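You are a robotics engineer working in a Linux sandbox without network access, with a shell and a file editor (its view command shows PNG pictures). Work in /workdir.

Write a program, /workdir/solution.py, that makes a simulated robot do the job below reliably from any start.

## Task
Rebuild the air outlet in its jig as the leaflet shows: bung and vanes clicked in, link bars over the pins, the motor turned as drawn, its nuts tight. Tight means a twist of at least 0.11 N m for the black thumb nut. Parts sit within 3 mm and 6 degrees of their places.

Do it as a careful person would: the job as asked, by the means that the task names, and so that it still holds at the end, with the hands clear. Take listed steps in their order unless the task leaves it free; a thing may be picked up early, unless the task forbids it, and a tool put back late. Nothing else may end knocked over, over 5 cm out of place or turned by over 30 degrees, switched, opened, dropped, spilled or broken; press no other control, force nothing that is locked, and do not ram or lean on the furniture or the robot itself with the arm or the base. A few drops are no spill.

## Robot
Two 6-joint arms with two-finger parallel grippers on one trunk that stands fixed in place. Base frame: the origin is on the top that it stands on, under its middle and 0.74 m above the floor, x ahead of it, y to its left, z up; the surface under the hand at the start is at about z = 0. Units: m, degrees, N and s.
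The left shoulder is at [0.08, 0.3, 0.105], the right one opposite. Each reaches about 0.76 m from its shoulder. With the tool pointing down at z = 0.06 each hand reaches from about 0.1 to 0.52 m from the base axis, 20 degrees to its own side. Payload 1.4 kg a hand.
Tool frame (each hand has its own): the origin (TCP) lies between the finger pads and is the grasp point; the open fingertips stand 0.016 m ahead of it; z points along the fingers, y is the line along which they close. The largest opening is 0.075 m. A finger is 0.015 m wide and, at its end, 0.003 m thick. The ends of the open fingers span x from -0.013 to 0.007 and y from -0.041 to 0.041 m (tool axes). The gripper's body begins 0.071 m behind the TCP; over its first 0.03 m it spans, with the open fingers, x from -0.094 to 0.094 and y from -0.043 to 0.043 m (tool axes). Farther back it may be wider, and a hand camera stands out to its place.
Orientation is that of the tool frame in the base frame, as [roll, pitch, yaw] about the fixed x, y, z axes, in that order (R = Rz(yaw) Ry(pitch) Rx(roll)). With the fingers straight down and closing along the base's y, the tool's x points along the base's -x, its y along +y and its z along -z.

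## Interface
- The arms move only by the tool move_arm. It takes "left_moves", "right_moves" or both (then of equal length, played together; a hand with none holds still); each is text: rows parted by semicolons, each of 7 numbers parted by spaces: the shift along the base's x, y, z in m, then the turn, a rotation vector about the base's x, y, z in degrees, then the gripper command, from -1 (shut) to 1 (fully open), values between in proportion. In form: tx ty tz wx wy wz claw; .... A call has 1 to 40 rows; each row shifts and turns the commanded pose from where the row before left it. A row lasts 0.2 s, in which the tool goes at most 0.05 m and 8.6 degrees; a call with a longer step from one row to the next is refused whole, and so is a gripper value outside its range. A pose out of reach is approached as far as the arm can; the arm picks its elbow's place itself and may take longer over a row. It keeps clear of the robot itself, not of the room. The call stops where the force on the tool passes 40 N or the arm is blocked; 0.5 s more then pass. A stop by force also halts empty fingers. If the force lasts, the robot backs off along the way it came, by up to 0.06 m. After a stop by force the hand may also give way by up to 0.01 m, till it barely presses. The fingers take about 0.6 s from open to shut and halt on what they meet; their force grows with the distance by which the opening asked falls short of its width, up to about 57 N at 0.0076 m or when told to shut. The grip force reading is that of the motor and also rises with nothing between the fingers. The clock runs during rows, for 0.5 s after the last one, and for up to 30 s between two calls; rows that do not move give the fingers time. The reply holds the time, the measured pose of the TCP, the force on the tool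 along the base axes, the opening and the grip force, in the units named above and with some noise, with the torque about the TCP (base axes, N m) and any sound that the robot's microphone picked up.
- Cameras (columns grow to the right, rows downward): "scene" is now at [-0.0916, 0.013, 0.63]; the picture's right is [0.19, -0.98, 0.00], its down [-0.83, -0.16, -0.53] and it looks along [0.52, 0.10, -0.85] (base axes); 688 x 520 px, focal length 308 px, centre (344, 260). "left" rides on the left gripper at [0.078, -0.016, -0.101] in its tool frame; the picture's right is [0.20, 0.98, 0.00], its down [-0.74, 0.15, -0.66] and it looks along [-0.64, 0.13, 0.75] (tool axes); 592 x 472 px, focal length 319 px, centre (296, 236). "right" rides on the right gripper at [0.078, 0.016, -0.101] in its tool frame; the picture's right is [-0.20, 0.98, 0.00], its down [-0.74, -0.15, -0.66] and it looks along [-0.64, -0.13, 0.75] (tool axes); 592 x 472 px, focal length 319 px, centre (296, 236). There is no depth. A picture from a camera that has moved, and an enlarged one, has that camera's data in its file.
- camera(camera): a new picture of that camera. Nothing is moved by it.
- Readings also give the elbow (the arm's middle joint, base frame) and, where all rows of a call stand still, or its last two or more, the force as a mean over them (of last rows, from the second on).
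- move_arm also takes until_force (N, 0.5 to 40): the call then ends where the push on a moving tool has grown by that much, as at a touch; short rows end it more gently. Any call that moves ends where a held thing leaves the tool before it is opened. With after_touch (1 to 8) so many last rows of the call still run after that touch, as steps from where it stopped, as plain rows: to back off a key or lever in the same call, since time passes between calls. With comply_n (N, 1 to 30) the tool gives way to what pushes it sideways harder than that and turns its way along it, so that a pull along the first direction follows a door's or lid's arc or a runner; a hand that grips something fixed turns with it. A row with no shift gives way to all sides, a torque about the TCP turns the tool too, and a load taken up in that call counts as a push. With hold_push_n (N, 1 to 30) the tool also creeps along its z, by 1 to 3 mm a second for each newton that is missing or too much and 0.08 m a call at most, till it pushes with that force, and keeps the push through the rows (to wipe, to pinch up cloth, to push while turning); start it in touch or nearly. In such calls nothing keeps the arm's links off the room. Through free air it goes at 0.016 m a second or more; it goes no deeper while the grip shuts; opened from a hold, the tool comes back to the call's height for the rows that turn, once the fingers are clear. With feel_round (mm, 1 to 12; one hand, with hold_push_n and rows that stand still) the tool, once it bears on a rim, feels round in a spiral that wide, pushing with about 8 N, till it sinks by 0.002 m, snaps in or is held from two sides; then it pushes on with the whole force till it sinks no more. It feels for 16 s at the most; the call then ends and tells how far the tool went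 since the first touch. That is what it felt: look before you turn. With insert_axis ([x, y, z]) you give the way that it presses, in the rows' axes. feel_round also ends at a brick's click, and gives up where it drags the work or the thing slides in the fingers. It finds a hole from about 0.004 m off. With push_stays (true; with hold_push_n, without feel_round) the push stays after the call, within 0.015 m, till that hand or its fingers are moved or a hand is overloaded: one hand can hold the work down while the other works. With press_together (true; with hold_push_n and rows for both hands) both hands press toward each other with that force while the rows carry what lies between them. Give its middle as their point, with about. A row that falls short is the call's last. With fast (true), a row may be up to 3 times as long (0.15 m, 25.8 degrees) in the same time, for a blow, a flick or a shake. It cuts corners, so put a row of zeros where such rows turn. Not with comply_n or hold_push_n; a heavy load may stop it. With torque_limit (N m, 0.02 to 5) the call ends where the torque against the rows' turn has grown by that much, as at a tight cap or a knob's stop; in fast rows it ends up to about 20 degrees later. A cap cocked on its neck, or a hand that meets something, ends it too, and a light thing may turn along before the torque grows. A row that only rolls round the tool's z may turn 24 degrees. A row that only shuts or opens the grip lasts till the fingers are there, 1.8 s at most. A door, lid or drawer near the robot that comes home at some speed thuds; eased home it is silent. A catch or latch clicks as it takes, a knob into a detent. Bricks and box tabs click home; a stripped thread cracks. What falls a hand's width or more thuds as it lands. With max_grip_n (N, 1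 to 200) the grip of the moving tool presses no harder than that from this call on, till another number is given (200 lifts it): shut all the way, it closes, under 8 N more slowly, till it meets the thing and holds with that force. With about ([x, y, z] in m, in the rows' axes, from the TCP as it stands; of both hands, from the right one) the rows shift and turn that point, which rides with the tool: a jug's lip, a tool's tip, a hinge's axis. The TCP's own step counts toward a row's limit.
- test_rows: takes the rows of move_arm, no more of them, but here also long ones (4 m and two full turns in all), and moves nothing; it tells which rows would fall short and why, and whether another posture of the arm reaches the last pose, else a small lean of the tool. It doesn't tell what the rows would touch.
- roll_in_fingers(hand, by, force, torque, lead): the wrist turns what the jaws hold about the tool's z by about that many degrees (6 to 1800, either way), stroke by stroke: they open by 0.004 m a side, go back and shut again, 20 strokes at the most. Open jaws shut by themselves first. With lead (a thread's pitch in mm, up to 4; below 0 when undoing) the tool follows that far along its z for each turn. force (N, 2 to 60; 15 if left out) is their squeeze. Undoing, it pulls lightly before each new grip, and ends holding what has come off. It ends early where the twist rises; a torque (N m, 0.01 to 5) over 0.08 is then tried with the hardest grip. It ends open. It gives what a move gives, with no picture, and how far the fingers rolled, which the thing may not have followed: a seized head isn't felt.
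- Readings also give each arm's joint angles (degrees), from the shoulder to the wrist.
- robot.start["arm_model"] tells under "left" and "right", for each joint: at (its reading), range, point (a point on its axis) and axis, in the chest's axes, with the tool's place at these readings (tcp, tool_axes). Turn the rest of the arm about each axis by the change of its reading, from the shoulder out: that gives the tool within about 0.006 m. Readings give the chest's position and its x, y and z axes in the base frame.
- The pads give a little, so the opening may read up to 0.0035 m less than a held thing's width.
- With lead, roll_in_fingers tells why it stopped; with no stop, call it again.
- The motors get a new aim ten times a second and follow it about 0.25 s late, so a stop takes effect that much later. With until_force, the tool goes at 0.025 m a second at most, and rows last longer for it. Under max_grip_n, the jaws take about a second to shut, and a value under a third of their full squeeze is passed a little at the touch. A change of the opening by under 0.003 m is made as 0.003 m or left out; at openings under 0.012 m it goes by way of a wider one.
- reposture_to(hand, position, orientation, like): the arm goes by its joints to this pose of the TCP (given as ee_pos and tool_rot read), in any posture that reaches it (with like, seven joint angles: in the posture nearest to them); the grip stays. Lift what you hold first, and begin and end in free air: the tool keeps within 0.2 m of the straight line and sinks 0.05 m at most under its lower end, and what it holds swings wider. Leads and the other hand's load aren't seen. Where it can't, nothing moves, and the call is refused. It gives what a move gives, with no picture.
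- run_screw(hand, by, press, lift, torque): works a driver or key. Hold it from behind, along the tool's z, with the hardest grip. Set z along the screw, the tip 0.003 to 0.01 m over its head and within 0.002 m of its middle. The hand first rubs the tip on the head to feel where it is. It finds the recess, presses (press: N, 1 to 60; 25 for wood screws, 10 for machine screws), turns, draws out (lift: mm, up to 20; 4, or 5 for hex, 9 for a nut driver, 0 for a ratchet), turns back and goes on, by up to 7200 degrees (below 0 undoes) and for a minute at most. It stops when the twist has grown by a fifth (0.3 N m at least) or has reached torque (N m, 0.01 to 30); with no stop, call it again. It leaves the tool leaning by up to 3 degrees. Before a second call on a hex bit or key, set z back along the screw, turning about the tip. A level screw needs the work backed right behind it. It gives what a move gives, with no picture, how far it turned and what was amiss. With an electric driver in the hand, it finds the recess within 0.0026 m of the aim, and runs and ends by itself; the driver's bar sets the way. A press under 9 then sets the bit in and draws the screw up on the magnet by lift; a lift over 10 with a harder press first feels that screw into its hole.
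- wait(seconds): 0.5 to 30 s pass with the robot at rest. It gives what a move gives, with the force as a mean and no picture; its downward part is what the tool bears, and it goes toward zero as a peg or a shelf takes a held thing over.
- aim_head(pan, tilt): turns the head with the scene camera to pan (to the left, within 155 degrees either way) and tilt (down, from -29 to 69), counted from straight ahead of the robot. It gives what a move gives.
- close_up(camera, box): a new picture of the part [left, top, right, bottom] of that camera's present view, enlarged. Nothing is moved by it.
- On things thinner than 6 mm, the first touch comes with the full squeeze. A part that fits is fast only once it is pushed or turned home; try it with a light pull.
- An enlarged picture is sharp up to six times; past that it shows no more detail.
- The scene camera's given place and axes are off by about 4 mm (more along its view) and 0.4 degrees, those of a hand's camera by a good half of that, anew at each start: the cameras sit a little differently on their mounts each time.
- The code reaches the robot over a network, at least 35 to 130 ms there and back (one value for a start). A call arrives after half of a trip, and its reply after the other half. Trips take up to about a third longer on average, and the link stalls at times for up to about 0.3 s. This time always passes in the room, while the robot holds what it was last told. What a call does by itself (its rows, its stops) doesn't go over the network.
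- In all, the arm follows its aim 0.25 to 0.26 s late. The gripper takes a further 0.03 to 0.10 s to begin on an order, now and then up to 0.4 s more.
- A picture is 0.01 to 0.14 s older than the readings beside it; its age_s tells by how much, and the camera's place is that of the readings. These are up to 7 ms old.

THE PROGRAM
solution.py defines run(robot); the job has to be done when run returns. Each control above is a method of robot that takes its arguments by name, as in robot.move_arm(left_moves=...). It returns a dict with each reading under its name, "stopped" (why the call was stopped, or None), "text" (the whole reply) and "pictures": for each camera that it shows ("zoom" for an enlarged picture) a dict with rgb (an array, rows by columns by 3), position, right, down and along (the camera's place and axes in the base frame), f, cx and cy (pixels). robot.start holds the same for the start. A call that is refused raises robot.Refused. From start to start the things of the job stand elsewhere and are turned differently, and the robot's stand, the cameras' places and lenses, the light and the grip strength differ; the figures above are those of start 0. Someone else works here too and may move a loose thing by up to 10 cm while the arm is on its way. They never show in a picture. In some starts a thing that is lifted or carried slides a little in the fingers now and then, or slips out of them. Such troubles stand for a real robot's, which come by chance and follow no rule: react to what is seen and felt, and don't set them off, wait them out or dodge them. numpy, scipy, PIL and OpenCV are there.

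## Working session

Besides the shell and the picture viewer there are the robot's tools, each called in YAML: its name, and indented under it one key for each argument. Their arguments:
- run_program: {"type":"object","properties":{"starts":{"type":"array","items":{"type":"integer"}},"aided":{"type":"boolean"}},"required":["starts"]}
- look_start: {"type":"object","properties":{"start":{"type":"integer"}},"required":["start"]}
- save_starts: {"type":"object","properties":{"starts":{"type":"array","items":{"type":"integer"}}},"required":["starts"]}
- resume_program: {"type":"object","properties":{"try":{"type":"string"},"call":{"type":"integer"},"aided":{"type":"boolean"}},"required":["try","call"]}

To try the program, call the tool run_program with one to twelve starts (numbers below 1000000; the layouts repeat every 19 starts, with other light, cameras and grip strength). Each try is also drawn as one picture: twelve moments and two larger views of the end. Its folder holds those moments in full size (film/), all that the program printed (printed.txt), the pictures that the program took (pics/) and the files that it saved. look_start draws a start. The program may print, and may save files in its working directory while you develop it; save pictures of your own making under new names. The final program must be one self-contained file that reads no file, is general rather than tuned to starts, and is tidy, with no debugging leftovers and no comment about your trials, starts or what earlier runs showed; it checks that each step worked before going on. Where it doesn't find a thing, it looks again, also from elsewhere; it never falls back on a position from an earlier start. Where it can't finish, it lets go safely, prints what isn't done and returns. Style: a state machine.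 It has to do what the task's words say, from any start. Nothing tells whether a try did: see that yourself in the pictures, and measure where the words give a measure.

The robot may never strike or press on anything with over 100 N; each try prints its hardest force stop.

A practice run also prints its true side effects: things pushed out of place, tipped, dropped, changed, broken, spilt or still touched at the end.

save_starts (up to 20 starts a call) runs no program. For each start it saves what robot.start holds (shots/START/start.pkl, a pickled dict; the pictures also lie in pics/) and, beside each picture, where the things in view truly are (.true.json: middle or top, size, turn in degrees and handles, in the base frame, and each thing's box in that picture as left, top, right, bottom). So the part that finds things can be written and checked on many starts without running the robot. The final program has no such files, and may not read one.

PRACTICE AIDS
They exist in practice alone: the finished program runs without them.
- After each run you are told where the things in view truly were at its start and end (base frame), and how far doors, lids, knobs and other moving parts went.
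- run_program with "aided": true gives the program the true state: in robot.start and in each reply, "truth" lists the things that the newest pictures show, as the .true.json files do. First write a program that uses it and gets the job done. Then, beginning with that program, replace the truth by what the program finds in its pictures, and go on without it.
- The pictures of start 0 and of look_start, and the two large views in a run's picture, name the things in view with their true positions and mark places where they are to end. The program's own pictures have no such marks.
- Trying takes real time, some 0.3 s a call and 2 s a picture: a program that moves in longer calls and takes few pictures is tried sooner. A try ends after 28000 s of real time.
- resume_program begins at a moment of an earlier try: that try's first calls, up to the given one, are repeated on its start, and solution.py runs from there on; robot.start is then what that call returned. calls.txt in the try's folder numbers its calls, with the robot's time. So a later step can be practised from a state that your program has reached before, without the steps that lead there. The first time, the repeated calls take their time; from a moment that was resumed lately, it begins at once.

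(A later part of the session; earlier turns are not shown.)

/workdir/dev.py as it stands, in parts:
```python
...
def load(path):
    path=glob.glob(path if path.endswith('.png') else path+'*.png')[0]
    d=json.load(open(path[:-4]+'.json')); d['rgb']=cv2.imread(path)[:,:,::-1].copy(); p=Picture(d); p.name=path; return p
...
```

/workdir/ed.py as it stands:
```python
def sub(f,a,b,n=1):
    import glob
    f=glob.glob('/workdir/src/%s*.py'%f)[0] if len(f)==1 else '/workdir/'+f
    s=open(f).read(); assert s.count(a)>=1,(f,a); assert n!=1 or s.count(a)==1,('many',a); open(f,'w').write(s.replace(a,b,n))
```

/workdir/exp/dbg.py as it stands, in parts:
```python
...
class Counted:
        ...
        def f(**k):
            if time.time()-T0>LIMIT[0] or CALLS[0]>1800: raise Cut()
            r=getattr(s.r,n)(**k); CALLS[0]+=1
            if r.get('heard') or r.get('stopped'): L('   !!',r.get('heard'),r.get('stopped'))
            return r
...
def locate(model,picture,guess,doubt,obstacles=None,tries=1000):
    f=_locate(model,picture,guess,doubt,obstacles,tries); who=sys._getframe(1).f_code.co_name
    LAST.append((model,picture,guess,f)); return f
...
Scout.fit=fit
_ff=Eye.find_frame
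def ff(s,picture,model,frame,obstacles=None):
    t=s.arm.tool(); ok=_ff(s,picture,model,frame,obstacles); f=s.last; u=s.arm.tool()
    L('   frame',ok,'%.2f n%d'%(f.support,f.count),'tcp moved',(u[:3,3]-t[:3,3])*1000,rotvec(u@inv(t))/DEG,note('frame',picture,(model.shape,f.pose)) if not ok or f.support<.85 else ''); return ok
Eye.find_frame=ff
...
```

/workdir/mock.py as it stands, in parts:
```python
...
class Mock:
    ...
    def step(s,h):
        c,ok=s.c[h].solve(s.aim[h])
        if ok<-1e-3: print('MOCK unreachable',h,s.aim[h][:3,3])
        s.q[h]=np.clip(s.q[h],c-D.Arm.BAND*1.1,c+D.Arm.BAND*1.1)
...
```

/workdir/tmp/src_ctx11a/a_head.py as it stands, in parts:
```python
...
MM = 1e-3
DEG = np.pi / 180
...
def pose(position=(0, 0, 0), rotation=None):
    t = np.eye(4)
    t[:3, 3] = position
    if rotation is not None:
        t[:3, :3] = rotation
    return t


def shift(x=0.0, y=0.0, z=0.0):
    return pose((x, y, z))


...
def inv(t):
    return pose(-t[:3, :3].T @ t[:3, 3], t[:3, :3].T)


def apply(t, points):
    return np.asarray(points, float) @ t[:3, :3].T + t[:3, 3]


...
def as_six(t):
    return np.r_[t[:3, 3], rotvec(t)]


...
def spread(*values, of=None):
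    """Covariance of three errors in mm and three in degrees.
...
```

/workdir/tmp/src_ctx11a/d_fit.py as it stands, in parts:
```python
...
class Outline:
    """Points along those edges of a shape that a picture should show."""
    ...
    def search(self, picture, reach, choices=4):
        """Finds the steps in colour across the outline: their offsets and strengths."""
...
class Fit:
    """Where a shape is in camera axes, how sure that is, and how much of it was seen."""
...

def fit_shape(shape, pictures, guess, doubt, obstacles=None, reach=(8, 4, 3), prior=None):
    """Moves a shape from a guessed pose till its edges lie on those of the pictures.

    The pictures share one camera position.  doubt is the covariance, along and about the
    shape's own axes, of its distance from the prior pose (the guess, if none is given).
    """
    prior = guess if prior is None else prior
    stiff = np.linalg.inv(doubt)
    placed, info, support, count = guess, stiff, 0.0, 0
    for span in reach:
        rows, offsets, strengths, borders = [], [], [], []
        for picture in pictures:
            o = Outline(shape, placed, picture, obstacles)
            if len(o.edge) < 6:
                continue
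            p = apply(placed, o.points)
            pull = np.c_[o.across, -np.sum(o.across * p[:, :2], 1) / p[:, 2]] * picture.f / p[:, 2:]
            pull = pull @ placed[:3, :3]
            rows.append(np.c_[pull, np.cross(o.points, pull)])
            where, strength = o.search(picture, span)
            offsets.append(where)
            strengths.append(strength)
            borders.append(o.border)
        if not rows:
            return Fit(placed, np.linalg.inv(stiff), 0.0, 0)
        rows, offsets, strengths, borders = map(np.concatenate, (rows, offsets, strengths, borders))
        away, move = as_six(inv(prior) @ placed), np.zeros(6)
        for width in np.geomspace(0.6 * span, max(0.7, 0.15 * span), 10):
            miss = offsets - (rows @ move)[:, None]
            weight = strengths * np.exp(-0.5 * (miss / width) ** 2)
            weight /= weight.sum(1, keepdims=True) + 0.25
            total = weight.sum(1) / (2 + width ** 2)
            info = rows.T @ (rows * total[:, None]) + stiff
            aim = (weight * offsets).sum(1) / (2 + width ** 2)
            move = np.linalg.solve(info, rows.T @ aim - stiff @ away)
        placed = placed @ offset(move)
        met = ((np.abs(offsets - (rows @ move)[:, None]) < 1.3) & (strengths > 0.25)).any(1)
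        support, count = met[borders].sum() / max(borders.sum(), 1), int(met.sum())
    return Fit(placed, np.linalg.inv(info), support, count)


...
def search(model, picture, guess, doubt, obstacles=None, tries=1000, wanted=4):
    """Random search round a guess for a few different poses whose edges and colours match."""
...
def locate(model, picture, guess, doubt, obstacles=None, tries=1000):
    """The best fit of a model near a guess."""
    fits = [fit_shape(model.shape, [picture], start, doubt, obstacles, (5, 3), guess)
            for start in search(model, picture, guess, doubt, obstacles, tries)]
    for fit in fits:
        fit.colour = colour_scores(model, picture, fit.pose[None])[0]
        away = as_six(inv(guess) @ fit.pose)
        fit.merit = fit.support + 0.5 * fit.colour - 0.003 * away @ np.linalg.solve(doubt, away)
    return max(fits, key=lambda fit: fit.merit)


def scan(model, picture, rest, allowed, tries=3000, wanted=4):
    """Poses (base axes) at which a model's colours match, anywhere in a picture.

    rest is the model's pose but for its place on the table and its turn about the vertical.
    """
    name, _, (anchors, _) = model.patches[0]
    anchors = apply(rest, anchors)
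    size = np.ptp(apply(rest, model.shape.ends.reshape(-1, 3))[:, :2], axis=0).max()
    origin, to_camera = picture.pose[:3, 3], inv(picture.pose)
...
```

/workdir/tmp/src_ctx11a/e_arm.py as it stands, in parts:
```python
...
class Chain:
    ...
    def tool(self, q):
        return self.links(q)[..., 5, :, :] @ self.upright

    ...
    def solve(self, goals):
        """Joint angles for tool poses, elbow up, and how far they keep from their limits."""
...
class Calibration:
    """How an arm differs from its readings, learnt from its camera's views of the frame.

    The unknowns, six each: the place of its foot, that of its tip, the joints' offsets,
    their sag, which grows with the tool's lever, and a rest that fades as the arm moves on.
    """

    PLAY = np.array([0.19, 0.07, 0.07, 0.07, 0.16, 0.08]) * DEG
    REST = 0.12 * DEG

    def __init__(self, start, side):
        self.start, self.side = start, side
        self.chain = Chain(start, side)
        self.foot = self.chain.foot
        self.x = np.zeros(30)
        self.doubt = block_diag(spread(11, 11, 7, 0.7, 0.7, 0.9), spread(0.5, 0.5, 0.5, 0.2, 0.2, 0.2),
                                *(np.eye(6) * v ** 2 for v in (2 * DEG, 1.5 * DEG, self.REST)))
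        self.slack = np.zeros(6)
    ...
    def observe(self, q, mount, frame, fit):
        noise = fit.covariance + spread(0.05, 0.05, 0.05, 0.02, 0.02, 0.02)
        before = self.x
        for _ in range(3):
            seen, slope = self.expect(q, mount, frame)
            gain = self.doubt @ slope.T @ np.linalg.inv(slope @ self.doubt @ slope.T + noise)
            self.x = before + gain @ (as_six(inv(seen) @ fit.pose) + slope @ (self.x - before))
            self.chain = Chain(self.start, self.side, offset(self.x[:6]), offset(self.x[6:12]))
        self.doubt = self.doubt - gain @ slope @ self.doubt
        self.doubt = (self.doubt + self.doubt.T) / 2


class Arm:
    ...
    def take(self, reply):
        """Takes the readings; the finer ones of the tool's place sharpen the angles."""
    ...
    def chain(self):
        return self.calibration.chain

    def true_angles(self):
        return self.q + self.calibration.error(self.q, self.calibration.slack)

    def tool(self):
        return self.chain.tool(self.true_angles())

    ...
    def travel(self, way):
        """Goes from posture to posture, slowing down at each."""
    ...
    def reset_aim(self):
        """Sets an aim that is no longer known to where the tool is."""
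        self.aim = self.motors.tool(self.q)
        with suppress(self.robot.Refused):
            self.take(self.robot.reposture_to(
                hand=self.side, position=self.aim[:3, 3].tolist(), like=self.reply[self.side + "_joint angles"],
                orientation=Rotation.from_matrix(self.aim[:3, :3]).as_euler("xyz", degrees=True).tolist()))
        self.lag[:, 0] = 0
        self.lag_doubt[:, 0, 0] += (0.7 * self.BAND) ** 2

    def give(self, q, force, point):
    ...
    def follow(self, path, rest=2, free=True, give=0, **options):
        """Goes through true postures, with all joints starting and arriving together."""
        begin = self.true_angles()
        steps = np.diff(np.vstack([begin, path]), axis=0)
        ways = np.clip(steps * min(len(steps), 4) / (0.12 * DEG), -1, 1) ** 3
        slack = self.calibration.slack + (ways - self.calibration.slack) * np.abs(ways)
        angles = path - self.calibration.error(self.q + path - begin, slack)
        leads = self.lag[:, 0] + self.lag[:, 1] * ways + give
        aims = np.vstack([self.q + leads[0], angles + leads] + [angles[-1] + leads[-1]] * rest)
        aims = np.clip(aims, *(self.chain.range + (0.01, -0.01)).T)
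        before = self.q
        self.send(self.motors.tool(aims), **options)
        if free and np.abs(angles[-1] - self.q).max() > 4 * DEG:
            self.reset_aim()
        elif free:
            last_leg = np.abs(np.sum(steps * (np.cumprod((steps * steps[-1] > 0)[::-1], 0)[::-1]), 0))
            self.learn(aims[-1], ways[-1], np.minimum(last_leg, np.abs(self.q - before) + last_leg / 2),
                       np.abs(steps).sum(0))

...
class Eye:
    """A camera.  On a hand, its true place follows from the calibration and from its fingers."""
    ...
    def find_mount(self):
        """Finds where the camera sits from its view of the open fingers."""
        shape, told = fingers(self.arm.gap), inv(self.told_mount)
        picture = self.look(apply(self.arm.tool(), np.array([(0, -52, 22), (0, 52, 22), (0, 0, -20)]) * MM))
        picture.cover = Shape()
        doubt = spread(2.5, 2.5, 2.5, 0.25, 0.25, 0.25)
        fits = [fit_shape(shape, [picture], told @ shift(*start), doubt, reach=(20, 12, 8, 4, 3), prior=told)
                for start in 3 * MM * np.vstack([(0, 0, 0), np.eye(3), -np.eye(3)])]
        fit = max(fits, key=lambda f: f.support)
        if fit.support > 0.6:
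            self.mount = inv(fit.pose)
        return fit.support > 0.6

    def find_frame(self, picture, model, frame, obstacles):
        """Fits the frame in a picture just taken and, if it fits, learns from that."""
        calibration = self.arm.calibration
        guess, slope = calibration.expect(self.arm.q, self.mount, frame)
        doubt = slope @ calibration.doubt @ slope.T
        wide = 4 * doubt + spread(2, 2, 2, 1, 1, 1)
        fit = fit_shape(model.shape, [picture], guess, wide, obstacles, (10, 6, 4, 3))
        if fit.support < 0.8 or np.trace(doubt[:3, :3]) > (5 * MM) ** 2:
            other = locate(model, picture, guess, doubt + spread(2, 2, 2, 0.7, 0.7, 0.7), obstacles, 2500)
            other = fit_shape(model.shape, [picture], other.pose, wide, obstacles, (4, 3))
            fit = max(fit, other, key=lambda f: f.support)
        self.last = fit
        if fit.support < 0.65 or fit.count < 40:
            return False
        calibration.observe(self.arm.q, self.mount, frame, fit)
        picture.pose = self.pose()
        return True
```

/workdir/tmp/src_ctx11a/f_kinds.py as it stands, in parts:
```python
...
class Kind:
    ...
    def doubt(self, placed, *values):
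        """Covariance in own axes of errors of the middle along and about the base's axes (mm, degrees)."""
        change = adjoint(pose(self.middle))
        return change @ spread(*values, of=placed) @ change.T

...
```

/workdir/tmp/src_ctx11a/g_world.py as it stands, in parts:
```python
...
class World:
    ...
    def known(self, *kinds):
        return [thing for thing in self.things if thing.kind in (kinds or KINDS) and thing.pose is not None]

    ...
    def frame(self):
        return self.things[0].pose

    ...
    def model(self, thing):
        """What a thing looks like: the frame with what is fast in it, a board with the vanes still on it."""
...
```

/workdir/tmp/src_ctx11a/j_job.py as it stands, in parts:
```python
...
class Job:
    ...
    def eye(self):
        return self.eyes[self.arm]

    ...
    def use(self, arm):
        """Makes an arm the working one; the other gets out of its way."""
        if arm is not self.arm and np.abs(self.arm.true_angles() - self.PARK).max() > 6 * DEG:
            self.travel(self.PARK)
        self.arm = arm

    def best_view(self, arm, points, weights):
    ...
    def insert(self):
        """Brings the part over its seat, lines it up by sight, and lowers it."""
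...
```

```bash
cd /workdir; cat > tmp/e1.py <<'E'
import sys; sys.path.insert(0,'.')
from ed import sub
# calibration
sub('e','''    REST = 0.12 * DEG
''','''    REST = 0.16 * DEG
    NOISE = spread(0.05, 0.05, 0.05, 0.02, 0.02, 0.02)
''')
sub('e','''        noise = fit.covariance + spread(0.05, 0.05, 0.05, 0.02, 0.02, 0.02)
        before = self.x
''','''        noise, before = fit.covariance + self.NOISE, self.x
''')
sub('e','''        wide = 4 * doubt + spread(2, 2, 2, 1, 1, 1)
        fit = fit_shape(model.shape, [picture], guess, wide, obstacles, (10, 6, 4, 3))
        if fit.support < 0.8 or np.trace(doubt[:3, :3]) > (5 * MM) ** 2:
            other = locate(model, picture, guess, doubt + spread(2, 2, 2, 0.7, 0.7, 0.7), obstacles, 2500)
            other = fit_shape(model.shape, [picture], other.pose, wide, obstacles, (4, 3))
            fit = max(fit, other, key=lambda f: f.support)
        self.last = fit
        if fit.support < 0.65 or fit.count < 40:
            return False
        calibration.observe(self.arm.q, self.mount, frame, fit)
        picture.pose = self.pose()
        return True
''','''        fit = fit_frame(model, picture, guess, doubt + calibration.NOISE, obstacles)
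        if fit.merit < 0.6 or fit.count < 80:
            return False
        calibration.observe(self.arm.q, self.mount, frame, fit)
        picture.pose = self.pose()
        return True
''')
sub('e','''        doubt = slope @ calibration.doubt @ slope.T
        fit = fit_frame(model, picture, guess, doubt + calibration.NOISE, obstacles)
''','''        fit = fit_frame(model, picture, guess, slope @ calibration.doubt @ slope.T + calibration.NOISE, obstacles)
''')
sub('d','''def scan(model,''','''def fit_frame(model, picture, guess, doubt, obstacles):
    """The best fit of the frame.  It has many edges alike, so a fit far from the guess counts less."""
    def fitted(start, reach):
        fit = fit_shape(model.shape, picture, start, 4 * doubt + spread(2, 2, 2, 1, 1, 1), obstacles, reach, guess)
        away = as_six(inv(guess) @ fit.pose)
        fit.merit = fit.support - min(0.003 * away @ np.linalg.solve(doubt + fit.covariance, away), 0.25)
        return fit

    fits = [fitted(guess, (10, 6, 4, 3))]
    if fits[0].merit < 0.82 or np.trace(doubt[:3, :3]) > (5 * MM) ** 2:
        fits += [fitted(locate(model, picture, guess, wider, obstacles, 2500).pose, (4, 3))
                 for wider in (doubt + spread(2, 2, 2, 0.7, 0.7, 0.7), 2 * doubt)]
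    return max(fits, key=lambda fit: fit.merit)


def scan(model,''')
# fit_shape takes one picture
sub('d','''def fit_shape(shape, pictures, guess, doubt, obstacles=None, reach=(8, 4, 3), prior=None):
    """Moves a shape from a guessed pose till its edges lie on those of the pictures.

    The pictures share one camera position.  doubt is the covariance, along and about the
    shape's own axes, of its distance from the prior pose (the guess, if none is given).
    """
    prior = guess if prior is None else prior
    stiff = np.linalg.inv(doubt)
    placed, info, support, count = guess, stiff, 0.0, 0
    for span in reach:
        rows, offsets, strengths, borders = [], [], [], []
        for picture in pictures:
            o = Outline(shape, placed, picture, obstacles)
            if len(o.edge) < 6:
                continue
            p = apply(placed, o.points)
            pull = np.c_[o.across, -np.sum(o.across * p[:, :2], 1) / p[:, 2]] * picture.f / p[:, 2:]
            pull = pull @ placed[:3, :3]
            rows.append(np.c_[pull, np.cross(o.points, pull)])
            where, strength = o.search(picture, span)
            offsets.append(where)
            strengths.append(strength)
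            borders.append(o.border)
        if not rows:
            return Fit(placed, np.linalg.inv(stiff), 0.0, 0)
        rows, offsets, strengths, borders = map(np.concatenate, (rows, offsets, strengths, borders))
''','''def fit_shape(shape, picture, placed, doubt, obstacles, reach, prior):
    """Moves a shape from a first pose till its edges lie on the picture's, sought so many pixels off.

    doubt is the covariance, along and about the shape's own axes, of its distance from the prior pose.
    """
    stiff = np.linalg.inv(doubt)
    for span in reach:
        outline = Outline(shape, placed, picture, obstacles)
        if len(outline.edge) < 6:
            return Fit(placed, doubt, 0.0, 0)
        seen, across = apply(placed, outline.points), outline.across
        pull = np.c_[across, -np.sum(across * seen[:, :2], 1) / seen[:, 2]] * picture.f / seen[:, 2:] @ placed[:3, :3]
        rows = np.c_[pull, np.cross(outline.points, pull)]
        offsets, strengths = outline.search(picture, span)
''')
sub('d','''        support, count = met[borders].sum() / max(borders.sum(), 1), int(met.sum())
    return Fit(placed, np.linalg.inv(info), support, count)''','''    return Fit(placed, np.linalg.inv(info), met[outline.border].sum() / max(outline.border.sum(), 1), met.sum())''')
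sub('d','fit_shape(model.shape, [picture], start, doubt, obstacles, (5, 3), guess)','fit_shape(model.shape, picture, start, doubt, obstacles, (5, 3), guess)')
sub('e','fit_shape(shape, [picture], told @ shift(*start), doubt, reach=(20, 12, 8, 4, 3), prior=told)','fit_shape(shape, picture, told @ shift(*start), doubt, None, (20, 12, 8, 4, 3), told)')
# aims
sub('e','''        """Sets an aim that is no longer known to where the tool is."""''','''        """Sets the aim to where the tool is; after a stop of either arm it is no longer known."""''')
sub('e','''        self.lag[:, 0] = 0
        self.lag_doubt[:, 0, 0] += (0.7 * self.BAND) ** 2
''','''        self.lag[:, 0] = 0
''')
sub('e','''        if free and np.abs(angles[-1] - self.q).max() > 4 * DEG:
            self.reset_aim()
''','''        if free and np.abs(angles[-1] - self.q).max() > 4 * DEG:
            self.mishaps.append(path[-1])
            self.reset_aim()
''')
sub('e','''        aims = np.clip(aims, *(self.chain.range + (0.01, -0.01)).T)''','''        aims = np.clip(aims, *(self.motors.range + (0.01, -0.01)).T)''')
sub('e','''        self.doubt = self.doubt - gain @ slope @ self.doubt
''','''        self.chain.range += np.clip(self.x[12:18, None], (0, -np.inf), (np.inf, 0))
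        self.doubt = self.doubt - gain @ slope @ self.doubt
''')
sub('j','''        if arm is not self.arm and np.abs(self.arm.true_angles() - self.PARK).max() > 6 * DEG:
            self.travel(self.PARK)
        self.arm = arm
''','''        if arm is not self.arm:
            if np.abs(self.arm.true_angles() - self.PARK).max() > 6 * DEG:
                self.travel(self.PARK)
            arm.take(self.arm.reply)
            arm.reset_aim()
            self.arm = arm
''')
sub('exp/dbg.py','''_ff=Eye.find_frame
''','''_fitf=fit_frame; LASTF=[None]
def fit_frame(*a):
    LASTF[0]=_fitf(*a); return LASTF[0]
_ff=Eye.find_frame
''')
sub('exp/dbg.py',"f=s.last; u=s.arm.tool()","f=LASTF[0]; u=s.arm.tool()")
sub('exp/dbg.py',"'%.2f n%d'%(f.support,f.count),'tcp moved'","'%.2f n%d m%.2f'%(f.support,f.count,f.merit),'tcp moved'")
E
python3 tmp/e1.py; grep -n "fit_shape" *.py src/*.py tmp/*.py | cut -c1-80 | head -20; python3 - <<'E'
import pickle
s=pickle.load(open('/workdir/shots/3/start.pkl','rb')); print(s['arm_model']['right']['range'])
E
```

```text
dev.py:89:        f=fit_shape(sh,[p],G,doubt,obst,reach=(14,10,6,4,3))
fit_boards.py:17:        f=fit_shape(lb(dict(x=50,y=75,h=8,rx=45,ry=40,rw=5,bx=2
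fit_fingers.py:30:    g['prior']=g['pose'].copy(); g['pose']=fit_shape(fingers(p
fit_frame.py:24:        T=fit_shape(sh,[a],T,spread(9,9,9,5,5,5),reach=(12,8,5))
fit_frame.py:29:    T=fit_shape(sh,[a],coarse(sh,a,inv(a.pose)@F,reach=10),sprea
fit_more.py:21:        p=g['pics'][0]; f=fit_shape(sh,[p],g['pose'],g['doubt'],N
fit_motor.py:23:    p=g['pics'][0]; f=fit_shape(sh,[p],g['pose'],g['doubt'],None
solution.py:644:def fit_shape(shape, pictures, guess, doubt, obstacles=None, rea
solution.py:742:    fits = [fit_shape(model.shape, [picture], start, doubt, obst
solution.py:1128:        fits = [fit_shape(shape, [picture], told @ shift(*start
solution.py:1141:        fit = fit_shape(model.shape, [picture], guess, wide, ob
solution.py:1144:            other = fit_shape(model.shape, [picture], other.pos
src/d_fit.py:198:def fit_shape(shape, picture, placed, doubt, obstacles, reach, 
src/d_fit.py:283:    fits = [fit_shape(model.shape, picture, start, doubt, obsta
src/d_fit.py:295:        fit = fit_shape(model.shape, picture, start, 4 * doubt 
src/e_arm.py:340:        fits = [fit_shape(shape, picture, told @ shift(*start),
tmp/e1.py:13:        fit = fit_shape(model.shape, [picture], guess, wide, obstac
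tmp/e1.py:16:            other = fit_shape(model.shape, [picture], other.pose, w
tmp/e1.py:38:        fit = fit_shape(model.shape, picture, start, 4 * doubt + sp
tmp/e1.py:51:# fit_shape takes one picture
[[-148.0, 173.0], [-88.0, 118.0], [0.0, 0.0], [2.0, 175.0], [-88.0, 88.0], [2.0, 178.0], [-118.0, 118.0]]
```

```bash
cd /workdir; cat > tmp/e2.py <<'E'
import sys; sys.path.insert(0,'.')
from ed import sub
sub('h','''        excess = np.array([1 - clear / (4 * MM), 1 - room[ok] / (15 * DEG), 7 * (reach - 0.35), slant / (15 * DEG) - 4])
''','''        room = np.minimum(room[ok], self.arm.motors.solve(stages[:, ok])[1].min(0))
        excess = np.array([1 - clear / (4 * MM), 1 - room / (15 * DEG), 7 * (reach - 0.35), slant / (15 * DEG) - 4])
''')
sub('j','''            self.arm = arm
            self.travel(self.PARK)
            self.eye.find_mount()''','''            self.use(arm)
            self.travel(self.PARK)
            self.eye.find_mount()''')
sub('j','''        if sum(twist >= self.TIGHT for twist in step.twists) >= 2:''','''        if sum(twist >= self.TIGHT for twist in step.twists[-3:]) >= 2:''')
sub('j','''        It is tight when, in two strokes, the twist less the wrist's own drag was well over what is asked.''','''        It is tight when, in two of three strokes, the twist less the wrist's own drag was well over what is asked.''')
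E
python3 tmp/e2.py; grep -n "drain bung" -A14 runs/031_start55/log.txt | sed -n 1,75p | cut -c1-190
```

```text
1:   0 drain bung survey t0 real0 left F[ 0.1  0.1 -0.6] gap 75.0
2-   1   survey scene [-207.8  -61.7 1404. ] walls [ 800. -560.  680.] lost ['frame', 'leaflet', 'vane board', 'vane board', 'link board', 'motor board', 'link bar', 'link bar', 'motor', 'bu
3-   1    fit frame OK sup 1.00 n118 col 0.86 sh 1.00 at [328.   56.8  21.3] yaw 0 up 1.00 moved [-2.5 -1.3  1.8  0.1 -0.1  0.8] n001
4-   1    fit leaflet OK sup 1.00 n142 col 0.92 sh 0.95 at [608.5  68.1 137.3] yaw 6 up 1.00 moved [-4.   3.8  9.  -0.1  1.3  2.8] n002
5-   2    fit vane board OK sup 0.84 n550 col 0.87 sh 1.00 at [ 451.2 -164.3   39. ] yaw -4 up 1.00 moved [-3.9  1.   1.   0.1 -0.3  1.6] n003
6-   3    fit vane board OK sup 0.87 n503 col 0.80 sh 0.91 at [424.6 237.   37.9] yaw 6 up 1.00 moved [-1.   1.5 -0.   0.  -0.4  0.5] n004
7-   4    fit link board OK sup 0.82 n238 col 0.77 sh 0.56 at [233.5 464.3   4.6] yaw -21 up 1.00 moved [ 2.8 -1.1 -3.9  0.3 -1.1 -0.4] n005
8-   5    fit motor board NO sup 0.97 n123 col 0.54 sh 0.26 at [ 347.8 -324.9    5.8] yaw -1 up 1.00 moved [-7.7  2.6 -4.  -2.1  0.6 -9.7] n006
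9-   6    fit motor board NO sup 0.32 n87 col 0.37 sh 0.79 at [ 325.4 -251.5   10.6] yaw 90 up 1.00 moved [-16.   -0.7   0.7   0.    0.9   1.1] n007
10-   7    fit link bar OK sup 0.93 n154 col 0.86 sh 0.90 at [210.3 473.8  15.4] yaw 159 up 1.00 moved [  1.1 -12.7   3.4  -0.7   1.8  -2.9] n008
11-   8    fit link bar NO sup 0.95 n35 col 0.54 sh 0.19 at [258.9 458.2  11.3] yaw 159 up 1.00 moved [  9.1   4.2  -0.7  -0.    0.1 -12.1] n009
12-   8    fit link bar NO sup 1.00 n49 col 0.59 sh 0.24 at [259.7 457.8  11.2] yaw 159 up 0.99 moved [  7.6   4.6  -0.7   0.6   9.6 -12. ] n010
13-   9    fit motor OK sup 0.95 n180 col 0.94 sh 1.00 at [ 362.4 -218.3   11.1] yaw -17 up 1.00 moved [ 2.3  1.   0.1  0.1 -0.4  5.2] n011
14-  10    fit bung OK sup 0.98 n72 col 0.97 sh 1.00 at [ 562.2 -193.9   13. ] yaw -173 up 1.00 moved [ 1.3 -1.4 -0.   0.1 -0.   0.9] n012
15-  15   survey scene [-207.8  -61.7 1404. ] walls [ 800. -560.  680.] lost ['motor board', 'link bar', 'nut', 'nut']
--
59:  47 drain bung choose t87 real123 left F[0.5 0.  0.3] gap 75.0
60:  47 drain bung plan t87 real123 left F[0.5 0.  0.3] gap 75.0
61-  47   move right relay cost 5.1 to [140.  20.   0.] lean 30>30
62:  47 drain bung pick t87 real131 left F[0.5 0.  0.3] gap 75.0
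63-  51    fit bung OK sup 0.97 n193 col 0.99 sh 1.00 at [ 562.9 -196.1   12.3] yaw -105 up 1.00 moved [ 2.1  1.  -0.7 -0.2 -0.2 -5.5] n025
64-  52       steer [ 0.4  0.8 -0.3] F[0.3 0.1 0.7] gap 33.6
65-  53    fit bung OK sup 0.98 n284 col 0.99 sh 1.00 at [ 562.6 -194.7   12.4] yaw -98 up 1.00 moved [-1.4 -0.5  0.1 -0.1 -0.1  0.9] n026
66-  54       steer [-0.6  0.3 -1.8] F[-0.2 -1.   2.4] gap 33.6
67-  55   SETBACK Setback('the fingers shut to 20.4 mm')
68:  55 drain bung recover t111 real149 right F[ 0.3 -1.4  3.7] gap 20.4
69-  57       steer [ -0.2  -0.9 -10. ] F[-0.5  0.6 -2.4] gap 40.2
70:  57 drain bung choose t114 real150 right F[-0.5  0.6 -2.4] gap 40.2
71:  57 drain bung plan t114 real150 right F[-0.5  0.6 -2.4] gap 40.2
72-  57   move right relay cost 5.6 to [140.  20.   0.] lean 30>30
73:  57 drain bung pick t114 real163 right F[-0.5  0.6 -2.4] gap 40.2
74-  60    fit bung OK sup 0.99 n183 col 0.96 sh 1.00 at [ 561.6 -195.    13.1] yaw 48 up 1.00 moved [-0.9  0.6  0.7  0.   0.1 -2.5] n027
75-  61       steer [ 0.2 -1.  -1.5] F[3.9 0.1 0.8] gap 34.2
76-  62    fit bung OK sup 0.92 n203 col 0.95 sh 1.00 at [ 561.9 -195.    12.6] yaw 51 up 1.00 moved [ 0.2 -0.3 -0.5  0.1  0.1 -0.3] n028
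77-  63       steer [ 1.1 -0.1  1.4] F[-4.9 -1.3 -0.5] gap 34.2
78-  65       steer [-1.6 -0.1 -6.4] off [ 421.5 -216.3   13.2] [ -0.3   0.4 -24.1] F[-0.3  0.2 -2.7] gap 14.4
79:  65 drain bung set_down t136 real178 right off [ 421.5 -216.3   13.2] [ -0.3   0.4 -24.1] F[-0.3  0.2 -2.7] gap 14.4
80-  67    frame False 0.96 n25 tcp moved [0. 0. 0.] [0. 0. 0.] n029
81-  67    held 0.81/0.87 0.81/0.87 0.83/0.88 shift [0.4 1.1 0.2] [-0.2 -0.   0. ] n030
82-  68       steer [-1.   2.3  1.9] off [-1.1  2.5  1.9] [0.4 0.1 0.5] F[-2.   0.4  5.3] gap 14.4
83-  69       press 3 off [-1.1  2.3  1.6] [0.3 0.1 0.5] F[-0.8 -0.5  7.7] gap 14.4
84:  69 drain bung release t148 real191 right off [-1.1  2.3  1.6] [0.3 0.1 0.5] F[-0.8 -0.5  7.7] gap 14.4
85-  71       steer [-0.1 -0.9 -0.7] F[ 0.3 -0.3 -3.2] gap 34.5
86:  71 drain bung plan t152 real193 right F[ 0.3 -0.3 -3.2] gap 34.5
87-  71   move left final cost 0.2 to [315.  259.9  10.4] lean 0>0
88:  71 drain bung pick t152 real193 right F[ 0.3 -0.3 -3.2] gap 34.5
89-  75    fit bung OK sup 0.98 n188 col 0.99 sh 1.00 at [137.8  19.8  14.2] yaw -95 up 1.00 moved [ 0.2 -2.3  1.2 -0.4 -0.1 -5.5] n031
90-  76       steer [-0.3 -0.4  0.4] F[0.4 0.7 1.8] gap 34.5
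91-  77    fit bung OK sup 0.99 n269 col 0.99 sh 1.00 at [137.6  19.9  14.4] yaw -90 up 1.00 moved [ 0.  -0.3  0.1 -0.4 -0.2  0.5] n032
92-  78       steer [ 0.1 -0.9  0.6] F[-0.1  0.2  2.2] gap 34.5
93-  80       steer [-0.5  1.8 -5. ] off [-177.9 -237.6    6. ] [  0.8   1.  -90.1] F[-0.2 -0.6 -2.2] gap 14.4
94:  80 drain bung insert t173 real210 left off [-177.9 -237.6    6. ] [  0.8   1.  -90.1] F[-0.2 -0.6 -2.2] gap 14.4
95-  82    frame True 1.00 n195 tcp moved [-2.4  0.2  0.6] [0.3 0.  0. ] 
96-  82    held 0.91/0.88 0.91/0.88 0.91/0.88 shift [-0.1 -0.2  0.2] [-0.3 -0.1 -0. ] n033
97-  83       steer [ 0.3 -0.2  0.5] off [ 0.3 -0.1 15.1] [ 0.1 -0.  -0.2] F[-0.5 -0.1  2.1] gap 14.4
98-  84    frame True 1.00 n196 tcp moved [ 0.1 -0.8 -0.4] [-0.1  0.1 -0. ] 
99-  84    held 0.88/0.88 0.88/0.88 shift [ 0. -0. -0.] [-0.1 -0.   0. ] n034
100-  85       steer [ 0.  -0.5  0.1] off [ 0.1 -0.5  2.1] [ 0.  -0.1 -0.1] F[ 0.5 -0.9  3.8] gap 14.4
101-  86       press 4 off [ 0.4 -0.5  1.8] [ 0.  -0.2 -0.1] F[0.4 0.2 7.5] gap 14.4
102:  86 drain bung press t186 real225 left off [ 0.4 -0.5  1.8] [ 0.  -0.2 -0.1] F[0.4 0.2 7.5] gap 14.4
103-  87       press 5 off [ 0.4 -0.5  1.6] [ 0.  -0.2 -0.1] F[ 0.   0.2 10.1] gap 14.4
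104-  88       press 9 off [ 0.3 -0.5  0.9] [ 0.  -0.1 -0.1] F[-0.2 -0.1 14.3] gap 14.4
105-  89       press 13 off [ 0.4 -0.5  0.6] [ 0.  -0.1 -0.1] F[ 0.9  0.  16.3] gap 14.4
106-  90       press 17 off [ 0.3 -0.5  0.2] [ 0.  -0.1 -0.1] F[ 1.  -0.8 21.2] gap 14.4
107-  91    !! snap None
108-  91       press 21 off [ 1.  -0.6 -1. ] [ 0.  -0.1 -0.1] F[ 0.2  0.1 23.5] gap 14.4
109-  92       press 0 off [-0.1 -0.4 -0.2] [ 0.1  0.1 -0.1] F[-0.4  0.5  2.1] gap 14.4
110:  92 drain bung release t194 real237 left off [-0.1 -0.4 -0.2] [ 0.1  0.1 -0.1] F[-0.4  0.5  2.1] gap 14.4
111-  94       steer [-1.5  0.5 -3.1] F[ 1.   0.3 -2. ] gap 34.5
112:  94 drain bung plan t198 real240 left F[ 1.   0.3 -2. ] gap 34.5
113:  94 drain bung check t198 real240 left F[ 1.   0.3 -2. ] gap 34.5
114-  95    frame True 0.97 n212 tcp moved [ 1.2  0.  -0.5] [-0.1 -0.2  0.1] 
115-  95    fit bung OK sup 0.98 n200 col 0.99 sh 0.78 at [315.9 259.7  23.7] yaw 1 up 1.00 moved [ 0.8 -0.1  0.3  0.2  0.5  0.8] n035
116:  95 drain bung choose t198 real241 left F[ 1.   0.3 -2. ] gap 34.5
117-  95 vane 1 plan t198 real241 left F[ 1.   0.3 -2. ] gap 34.5
```

```bash
cd /workdir; cat src/c_models.py
```

```text
# ---------------------------------------------------------------- the parts (in mm)
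# The frame's axes: origin on the table under its middle, x toward its back wall,
# y toward the drain hole, z up.

DECK = 21.0
SLOTS = (165, 127, 89, 51, -3, -41, -79, -117)
DRAIN = (-13.0, 203.0)
WELL = (0.0, -178.0)
STUDS = (27.0, -27.0)

FRAME_BODY = join([
    box(-43, 43, -225, 225, 5, DECK),
    loft([level(rectangle(32, 43, -140, 225), DECK), level(rectangle(40, 43, -140, 225), 39)]),
    box(-43, -40, -140, 225, DECK, 25),
    box(-40, 34, -140, -137, DECK, 33),
    box(-52.7, 52.7, -253, 253, 0, 5),
    box(-50.4, 50.4, 226.4, 232.4, 5, 14),
    box(-50.4, 50.4, -232.4, -226.4, 5, 14)])
JIG_RIM = join([box(*x, -232, 232, 5, 14) for x in ((-51, -43), (43, 51))]
               + [box(-51, 51, *y, 5, 14) for y in ((-233, -225), (225, 233))])
SLOT_RIMS = [hole(rectangle(-8.5, 8.5, y - 2.5, y + 2.5), DECK) for y in SLOTS]
DRAIN_RIM = hole(circle(7.15, *DRAIN), DECK - 0.5)
WELL_RIM = hole(circle(17.75, *WELL, n=36), DECK - 0.5)
STUD_PINS = [lathe([(2, DECK), (2, 34), (1, 35.2)], x, WELL[1], n=12) for x in STUDS]
FRAME_LINES = join([
    FRAME_BODY.only(lambda x, y, z: (abs(y) > 224) & (abs(x) < 30) & (z > 3) & (abs(y) != 226.4)),
    FRAME_BODY.only(lambda x, y, z: (z > 38) & (x > 42.5)),
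    box(-43, 43, -225, -142, 5, DECK).only(lambda x, y, z: (abs(x) > 42) & (z > 20))]).lines()
FRAME_FACES = FRAME_BODY.mute() + join(SLOT_RIMS + STUD_PINS) + DRAIN_RIM + WELL_RIM + FRAME_LINES
FRAME = Model(
    FRAME_FACES,
    ("white", 6, spots((-30, -15, 15, 26), np.linspace(-218, 218, 10), DECK)),
    ("white", 2, spots((0,), np.add.outer(SLOTS, (-10, 10)).ravel(), DECK)),
    ("hollow", 4, spots((-4, 4), SLOTS, DECK)),
    ("hollow", 1, spots((-8, 8), (WELL[1] - 8, WELL[1] + 8), DECK)),
    ("hollow", 0.7, spots(DRAIN[:1], DRAIN[1:], DECK)),
    ("blue", 1, spots((-30, 0, 30), (-229.4, 229.4), 14)),
    ("table", 3, spots((-70,), np.linspace(-240, 240, 9), 0)),
    ("table|wood", 2, spots((95,), np.linspace(-240, 240, 9), 0)),
    ("table|wood", 3, spots((-30, 0, 30), (-272, 272), 0)))

# A vane's axes: origin under its collar, in the middle of the tongue; x toward its pin.
BLADE = prism(np.array([(22, 3), (24, 8), (24, 40), (6, 40), (2, 52), (-8, 56), (-22, 52), (-30, 40),
                        (-32, 30), (-26, 12), (-12, 3)], float), -1.6, 1.6).at(turn(EX, 90 * DEG))
PIN = 17.9
VANE_BODY = join([BLADE, prism(rounded(13.85, 5.9, 2.8), 0, 2.9), lathe([(3.4, 37), (3.4, 40)], PIN, n=12),
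                  lathe([(1.8, 40), (1.8, 51), (0.3, 54)], PIN, n=12)])
TONGUE = loft([level(rectangle(-x, x, -y, y), z)
               for x, y, z in ((7.1, 1.1, -10.4), (8.25, 2.25, -8), (8.25, 2.25, 0))])
VANE = Model(VANE_BODY + TONGUE, ("black|grey", 1, dots(VANE_BODY, 60)))

# A link bar lies along its y.  The motor's ears lie along its x, its plug on its -y side.
BAR_BODY = box(-6, 6, -65, 65, 0, 8)
BAR = Model(BAR_BODY + join(hole(rounded(2.7, 2.7, 2, 0, y), 8) for y in (-57, -19, 19, 57)),
            ("teal", 1, dots(BAR_BODY, 60)))

EAR = 12.4
PLUG = box(-7.9, 7.9, -23.3, -15, 12.4, 21.3)
EARS = join(box(*sorted((16 * k, 33 * k)), -6.1, 6.1, 11, EAR) + hole(rounded(2.65, 2.65, 2, 27 * k), EAR)
            for k in (1, -1))
MOTOR = Model(
    join([lathe([(16.15, 0), (17.45, 1.7), (17.45, 21), (16.75, 22)], n=36), PLUG, EARS,
          hole(rectangle(-4, 4, -9, 13), 22, dark=False)]),
    ("blue", 2, spots((-5, 0, 5), (-21.5, -19), 21.4)),
    ("metal", 2, spots((-12, -7, 7, 12), (-10, 0, 10), 22)),
    ("metal", 1, spots((-31, -21, 21, 31), (-4, 4), EAR)),
    ("table|wood", 1, spots((-28, 28), (-20, 20), 6)))

# The bung and a nut stand on their origin, as they do when fitted.
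BUNG_BODY = join([lathe([(5.5, 0), (7, 2.5), (7, 10.6)]), lathe([(11, 10.6), (11, 13.6)]),
                  lathe([(8, 13.6), (8, 25), (7, 26)])])
BUNG = Model(BUNG_BODY, ("red", 1, dots(BUNG_BODY, 60)))
SLEEVE, HEAD = lathe([(5.5, 0), (5.5, 12)]), lathe([(8.95, 12), (8.95, 23)])
NUT = Model(SLEEVE + HEAD + hole(circle(2.25, n=12), 23),
            ("brass", 1, dots(lathe([(5.5, 0), (5.5, 8)]), 30)), ("black|grey", 1, dots(HEAD, 40)))

# The wooden boards that the parts come on, and the leaflet, which leans back.
HOLDERS = [shift(0, y * MM, 20 * MM) for y in (60, 20, -20, -60)]
RACK_BODY = box(-30, 30, -85, 85, 0, 8) + join(box(-13.8, 13.8, -7.8, 7.8, -12, 0).mute().at(t) for t in HOLDERS)
RACK = Model(RACK_BODY, ("wood", 3, spots((-24, 0, 24), (-78, -40, 0, 40, 78), 8)), rim(30, 85))
RAIL_SEATS = [shift(x * MM, 0, 17 * MM) for x in (-25, 25)]
RAILS = Model(box(-50, 50, -75, 75, 0, 8) + join(box(-45, 45, y - 5, y + 5, 8, 17) for y in (-40, 40)),
              ("wood|teal", 3, spots((-44, 0, 44), (-68, -20, 20, 68), 8)), rim(50, 75),
              ("teal", 1, spots((-25, 25), (-50, 0, 50), 25)))
COLLAR = (29.1, -31.2)
TRAY = Model(join([box(-55.4, 55.4, -75, 75, 0, 8), lathe([(12.1, 8), (12.1, 19.7)], *COLLAR),
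                   hole(circle(7.4, *COLLAR), 19.7)]
                  + [lathe([(1.6, 8), (1.6, 15)], -32, y, n=8).mute() for y in (0, -48)]),
             ("wood", 3, spots((-48, -16, 16, 48), (-68, -23, 23, 68), 8)), rim(55, 75))
LEAN = shift(z=3 * MM) @ turn(EY, -60 * DEG)
LEAFLET = Model(box(0, 297, -210, 210, -1, 0).at(LEAN) + box(60, 160, -210, 210, 0, 100).mute(),
                ("white", 3, tuple(p @ LEAN[:3, :3].T for p in
                                   spots((15, 90, 170, 240), np.linspace(-195, 195, 7), 2))),
                ("table", 2, spots((-18,), np.linspace(-200, 200, 9), 0)),
                ("table", 1, spots((10, 30), (-235, 235), 0)))

# A finger from its root to its tip: z, the near and far x, and the inner and outer y.
FINGER = [(-42, 6.7, -55, 2.3, 19.3), (-25, 6.5, -40.1, 1.4, 12.35), (-11.6, 6.75, -26.9, 0.27, 6.65),
          (4, 6.3, -14.6, -0.15, 4.4), (14.5, 6.1, -4.75, -0.1, 2.5), (16, 2.5, -4.5, 0.5, 2)]


def fingers(gap):
    """The gripper as its own camera sees it, in tool axes."""
    half = gap / MM / 2
    shape = box(-94, 14, -50, 50, -120, -59).mute()
    for side in (1, -1):
        shape += loft([level(rectangle(far, near, *sorted((side * (half + a), side * (half + b)))), z)
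                       for z, near, far, a, b in FINGER]).only(lambda x, y, z: z > -38)
        shape += hull([(x, side * (half + y), z) for z, near, far, outer in
                       ((-41, 7, -56, 20), (-52, 8, -94, 28), (-70, 8, -94, 28))
                       for x in (near, far) for y in (2, outer)])
    return shape



# Balls (x, y, z, radius) that cover the left arm's links when it stands upright, and its gripper.
LINK_BALLS = [
    [(0, 0, 35, 52), (20, 0, 105, 56)],
    [(20, 0, 165, 42), (20, 0, 220, 38), (20, 0, 275, 42), (20, 0, 325, 52), (20, 0, 369, 64)],
    [(-45, 0, 400, 62), (-40, 0, 480, 40), (-40, 0, 545, 40), (-40, 0, 614, 48)],
    [(-75, 0, 650, 38), (-90, 0, 688, 42)],
    [(-40, 0, 688, 40), (-40, -35, 688, 38)]]
GRIPPER_BALLS = [(x, y, -80, 23) for x in (-75, -43, -10) for y in (-29, 0, 29)] + [
    (-44, 0, -108, 38), (5, 0, -112, 20), (40, -8, -112, 20), (84, -16, -108, 29)]
BASE_PLATE = box(-36, 36, -100, 100, 0, 8)
MAST_BALLS = np.array([(0, 0, 20, 55), (0, 0, 65, 48)] + [(-k * 13, 0, 75 + k * 38, 30) for k in range(1, 13)]) * MM

# The robot turns an arm aside before it enters these balls round the mast and the arms' feet.
GUARD_BALLS = np.r_[MAST_BALLS + (0, 0, 0, 15 * MM), MAST_BALLS[:1] + (0, 0, 0, 24 * MM),
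                    np.array([(60, foot + y, 44, 53) for foot in (-300, 300) for y in range(-80, 81, 40)]) * MM]


def finger_balls(gap):
    """Balls (m) that fill both fingers, in tool axes."""
    table = np.array(FINGER[:-1])
    table = np.r_[[(-56, 8, -94, 2, 28)], table]
    balls = []
    for z, n in ((14.7, 3), (9.5, 3), (4, 4), (-4, 4), (-12, 4), (-25, 4), (-39, 4), (-54, 4)):
        near, far, inner, outer = (np.interp(z, table[:, 0], column) for column in table.T[1:])
        r = (outer - inner) / 2
        balls += [(x, side * (gap / MM / 2 + inner + r), z, r)
                  for x in np.linspace(near - r, far + r, n) for side in (1, -1)]
    return np.array(balls) * MM


FINGER_BALLS = finger_balls(0)
```

```bash
cd /workdir; grep -n "nut 2" -A12 runs/031_start55/log.txt | sed -n 1,62p | cut -c1-170; grep -B9 "shut to 20" runs/031_start56/log.txt | cut -c1-170
```

```text
549: 450 nut 2 plan t954 real1193 right F[-0.8 -1.1 -2.6] gap 42.3
550- 450   move right relay cost 5.1 to [150.  -74.2   8.9] lean 10>0
551: 450 nut 2 pick t954 real1197 right F[-0.8 -1.1 -2.6] gap 42.3
552- 453    fit nut OK sup 0.91 n115 col 0.79 sh 1.00 at [ 314.8 -408.9   11.2] yaw 131 up -0.18 moved [-0.   1.4 -2.6  1.7  0.2 -0.1] n104
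553- 454       steer [-0.1  1.2  0.5] F[-0.7 -1.   1.5] gap 36.3
554- 455    fit nut OK sup 0.75 n133 col 0.79 sh 1.00 at [ 315.2 -408.7   11.9] yaw 130 up -0.17 moved [-0.7  0.4 -0.1 -0.4 -0.1 -0.1] n105
555- 456       steer [-0.5 -0.8  3.9] F[ 1.1 -1.6  6.2] gap 36.3
556- 457       steer [ 1.7 -0.7 -0.9] F[ 1.2  0.9 -2.6] gap 36.3
557- 458       steer [ 1.  -1.   3.6] F[ 0.8 -3.5  6.5] gap 36.3
558- 459       steer [-0.5  0.8  0.1] F[-1.6  0.4 -0.9] gap 36.3
559- 460       steer [-0.1 -0.4  3.6] F[ 1.6 -2.   9.8] gap 36.3
560- 460   SETBACK Setback('the hand does not get round it')
561: 460 nut 2 recover t978 real1215 right F[ 1.6 -2.   9.8] gap 36.3
562- 461       steer [-0.1  0.4 -1.1] F[ 0.7  0.3 -3.4] gap 36.3
563: 461 nut 2 choose t980 real1216 right F[ 0.7  0.3 -3.4] gap 36.3
564: 461 nut 2 plan t980 real1216 right F[ 0.7  0.3 -3.4] gap 36.3
565- 461   move right relay cost 6.2 to [134.2  10.    8.9] lean 13>23
566: 461 nut 2 pick t980 real1219 right F[ 0.7  0.3 -3.4] gap 36.3
567- 464    fit nut OK sup 0.86 n108 col 0.77 sh 1.00 at [ 316.7 -409.3   11.7] yaw 141 up -0.19 moved [-0.3  0.6  1.4 -0.8  1.1 -2.1] n106
568- 465       steer [ 1.2 -0.2 -4.3] F[0.7 0.  2.6] gap 36.3
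569- 466    fit nut OK sup 0.84 n143 col 0.69 sh 1.00 at [ 316.4 -408.6   12.6] yaw 129 up -0.20 moved [-0.9  0.1 -0.9 -0.5  0.5  0.2] n107
570- 467       steer [-0.3  0.   4.4] F[-1.9  1.1  6.8] gap 36.3
571- 468       steer [-0.1 -0.5  0.4] F[-0.4 -0.9 -2.5] gap 36.3
572- 469       steer [-1.6  0.9  4.2] F[-1.2  0.5 10.8] gap 36.3
573- 470       steer [-0.9  1.4 -0.3] F[-0.8 -1.  -2. ] gap 36.3
574- 471       steer [-1.4  1.3  3.8] F[-1.5  1.2 11.3] gap 36.3
575- 471   SETBACK Setback('the hand does not get round it')
576: 471 nut 2 recover t997 real1233 right F[-1.5  1.2 11.3] gap 36.3
577- 472       steer [ 1.6 -0.3  0.4] F[ 0.5 -1.3 -1.5] gap 36.3
578: 472 nut 2 choose t999 real1234 right F[ 0.5 -1.3 -1.5] gap 36.3
579: 472 nut 2 plan t999 real1234 right F[ 0.5 -1.3 -1.5] gap 36.3
580- 472   move right relay cost 6.5 to [154.2 -70.    8.9] lean 14>8
581: 472 nut 2 pick t999 real1238 right F[ 0.5 -1.3 -1.5] gap 36.3
582- 475    fit nut OK sup 0.83 n101 col 0.82 sh 1.00 at [ 315.4 -407.    14. ] yaw 40 up -0.17 moved [ 0.3  0.7 -2.1 -1.6 -0.   0.5] n108
583- 476       steer [ 3.3 -1.6 -6.7] F[ 2.8 -2.   0.1] gap 41.4
584- 477    fit nut OK sup 0.86 n151 col 0.80 sh 1.00 at [ 317.1 -407.6   13.2] yaw 40 up -0.19 moved [ 1.  -0.3  1.7  1.  -0.3  0.1] n109
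585- 478       steer [ 4.8 -3.3 -1. ] F[-0.1 -1.8  6.5] gap 41.4
586- 479       steer [0.2 0.  0.1] F[ 0.3  0.7 -2.5] gap 41.4
587- 480       steer [-0.2 -0.2 -0.7] F[ 0.6 -0.6  5.1] gap 41.4
588- 482       steer [ 0.5 -0.1  0.6] off [ 155.1 -327.6   27.5] [17.7 -5.7  8. ] F[ 0.5  0.2 -2.3] gap 22.5
589: 482 nut 2 set_down t1019 real1257 right off [ 155.1 -327.6   27.5] [17.7 -5.7  8. ] F[ 0.5  0.2 -2.3] gap 22.5
590- 483    !! None stopped in row 26 (right hand): the held thing left the tool; the commanded pose is now the measured one
591- 484   SETBACK Stopped('stopped in row 26 (right hand): the held thing left the tool; the commanded pose is now the measured one')
592: 484 nut 2 recover t1027 real1271 right off [31.9 -8.6 45.7] [ 3.7 -1.1  3.1] F[-0.6  0.8  0.6] gap 0.0
593- 486       steer [-1.4 -0.7  0.6] F[-0.8  0.6 -2.5] gap 20.1
594: 486 nut 2 choose t1030 real1273 right F[-0.8  0.6 -2.5] gap 20.1
595: 486 nut 2 plan t1030 real1273 right F[-0.8  0.6 -2.5] gap 20.1
596: 486 nut 2 find t1030 real1273 right F[-0.8  0.6 -2.5] gap 20.1
597- 487    frame True 0.97 n79 tcp moved [0.3 0.4 0.5] [ 0.1 -0.1  0.1] 
598- 487   survey right [ 131.7 -116.   205.8] walls [ 800. -560.  680.] lost ['nut']
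599- 488    fit nut OK sup 0.87 n79 col 0.59 sh 0.74 at [242.8 -96.7   9.4] yaw 98 up 0.01 moved [ 0.4  2.8  1.2 12.9  0.6  0. ] n110
600: 488 nut 2 plan t1030 real1276 right F[-0.8  0.6 -2.5] gap 20.1
601- 488   move right final cost 1.5 to [ 302.3 -121.2   25.9] lean 36>54
602: 488 nut 2 pick t1030 real1276 right F[-0.8  0.6 -2.5] gap 20.1
603- 491    fit nut OK sup 0.84 n98 col 0.51 sh 1.00 at [243.2 -92.    6.9] yaw -82 up -0.03 moved [-1.7 -1.  -4.5  0.4 -1.5  0.1] n111
604- 492       steer [-1.2 -0.9 -0.2] F[ 1.7 -1.5  2.1] gap 36.0
605- 493    fit nut OK sup 0.71 n113 col 0.46 sh 1.00 at [243.4 -94.2   8.4] yaw 114 up 0.01 moved [ 1.4  0.2  2.3 -0.3  0.5  0.1] n112
606- 494       steer [-0.1  1.3  0.2] F[-0.3 -1.   2. ] gap 36.0
607- 496       steer [-0.7 -0.4  3. ] off [-61.3  38.    5.6] [ 68.7  64.1 -48.9] F[-0.1  0.3 -1.9] gap 16.2
608: 496 nut 2 insert t1045 real1290 right off [-61.3  38.    5.6] [ 68.7  64.1 -48.9] F[-0.1  0.3 -1.9] gap 16.2
609- 498    frame True 0.95 n289 tcp moved [ 1.1 -2.   0.7] [-0.6  0.3 -0.3] 
610- 498    held 0.94/0.40 0.94/0.41 0.94/0.41 shift [-0.1  0.1 -0.8] [-0.1  0.9  0. ] n113
  62 drain bung plan t93 real164 left F[-3.7 -1.3 -2.7] gap 74.9
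  62   move right final cost 3.4 to [300.9 205.   10.4] lean 30>30
  62 drain bung pick t93 real165 left F[-3.7 -1.3 -2.7] gap 74.9
  66    fit bung OK sup 0.93 n142 col 0.98 sh 1.00 at [ 322.6 -351.8   22.1] yaw -97 up 1.00 moved [ 2.8 -0.7  1.1 -0.5 -0.8 -4.6] n045
  67       steer [-1.5  0.3 -1.8] F[-0.7  1.2  1.6] gap 33.6
  68    fit bung OK sup 0.88 n200 col 0.97 sh 1.00 at [ 322.9 -351.5   22. ] yaw -92 up 1.00 moved [-0.3  0.2 -0.1 -0.6 -0.4  1. ] n046
  69       steer [1.2 0.4 2.3] F[0.2 0.6 1.9] gap 33.6
  70       steer [ 0.6 -1.7 -2. ] F[ 0.3 -1.1 -2.9] gap 33.6
  71       steer [-1.1 -0.4 -1.7] F[2.  1.2 0.1] gap 33.6
  72   SETBACK Setback('the fingers shut to 20.2 mm')
```

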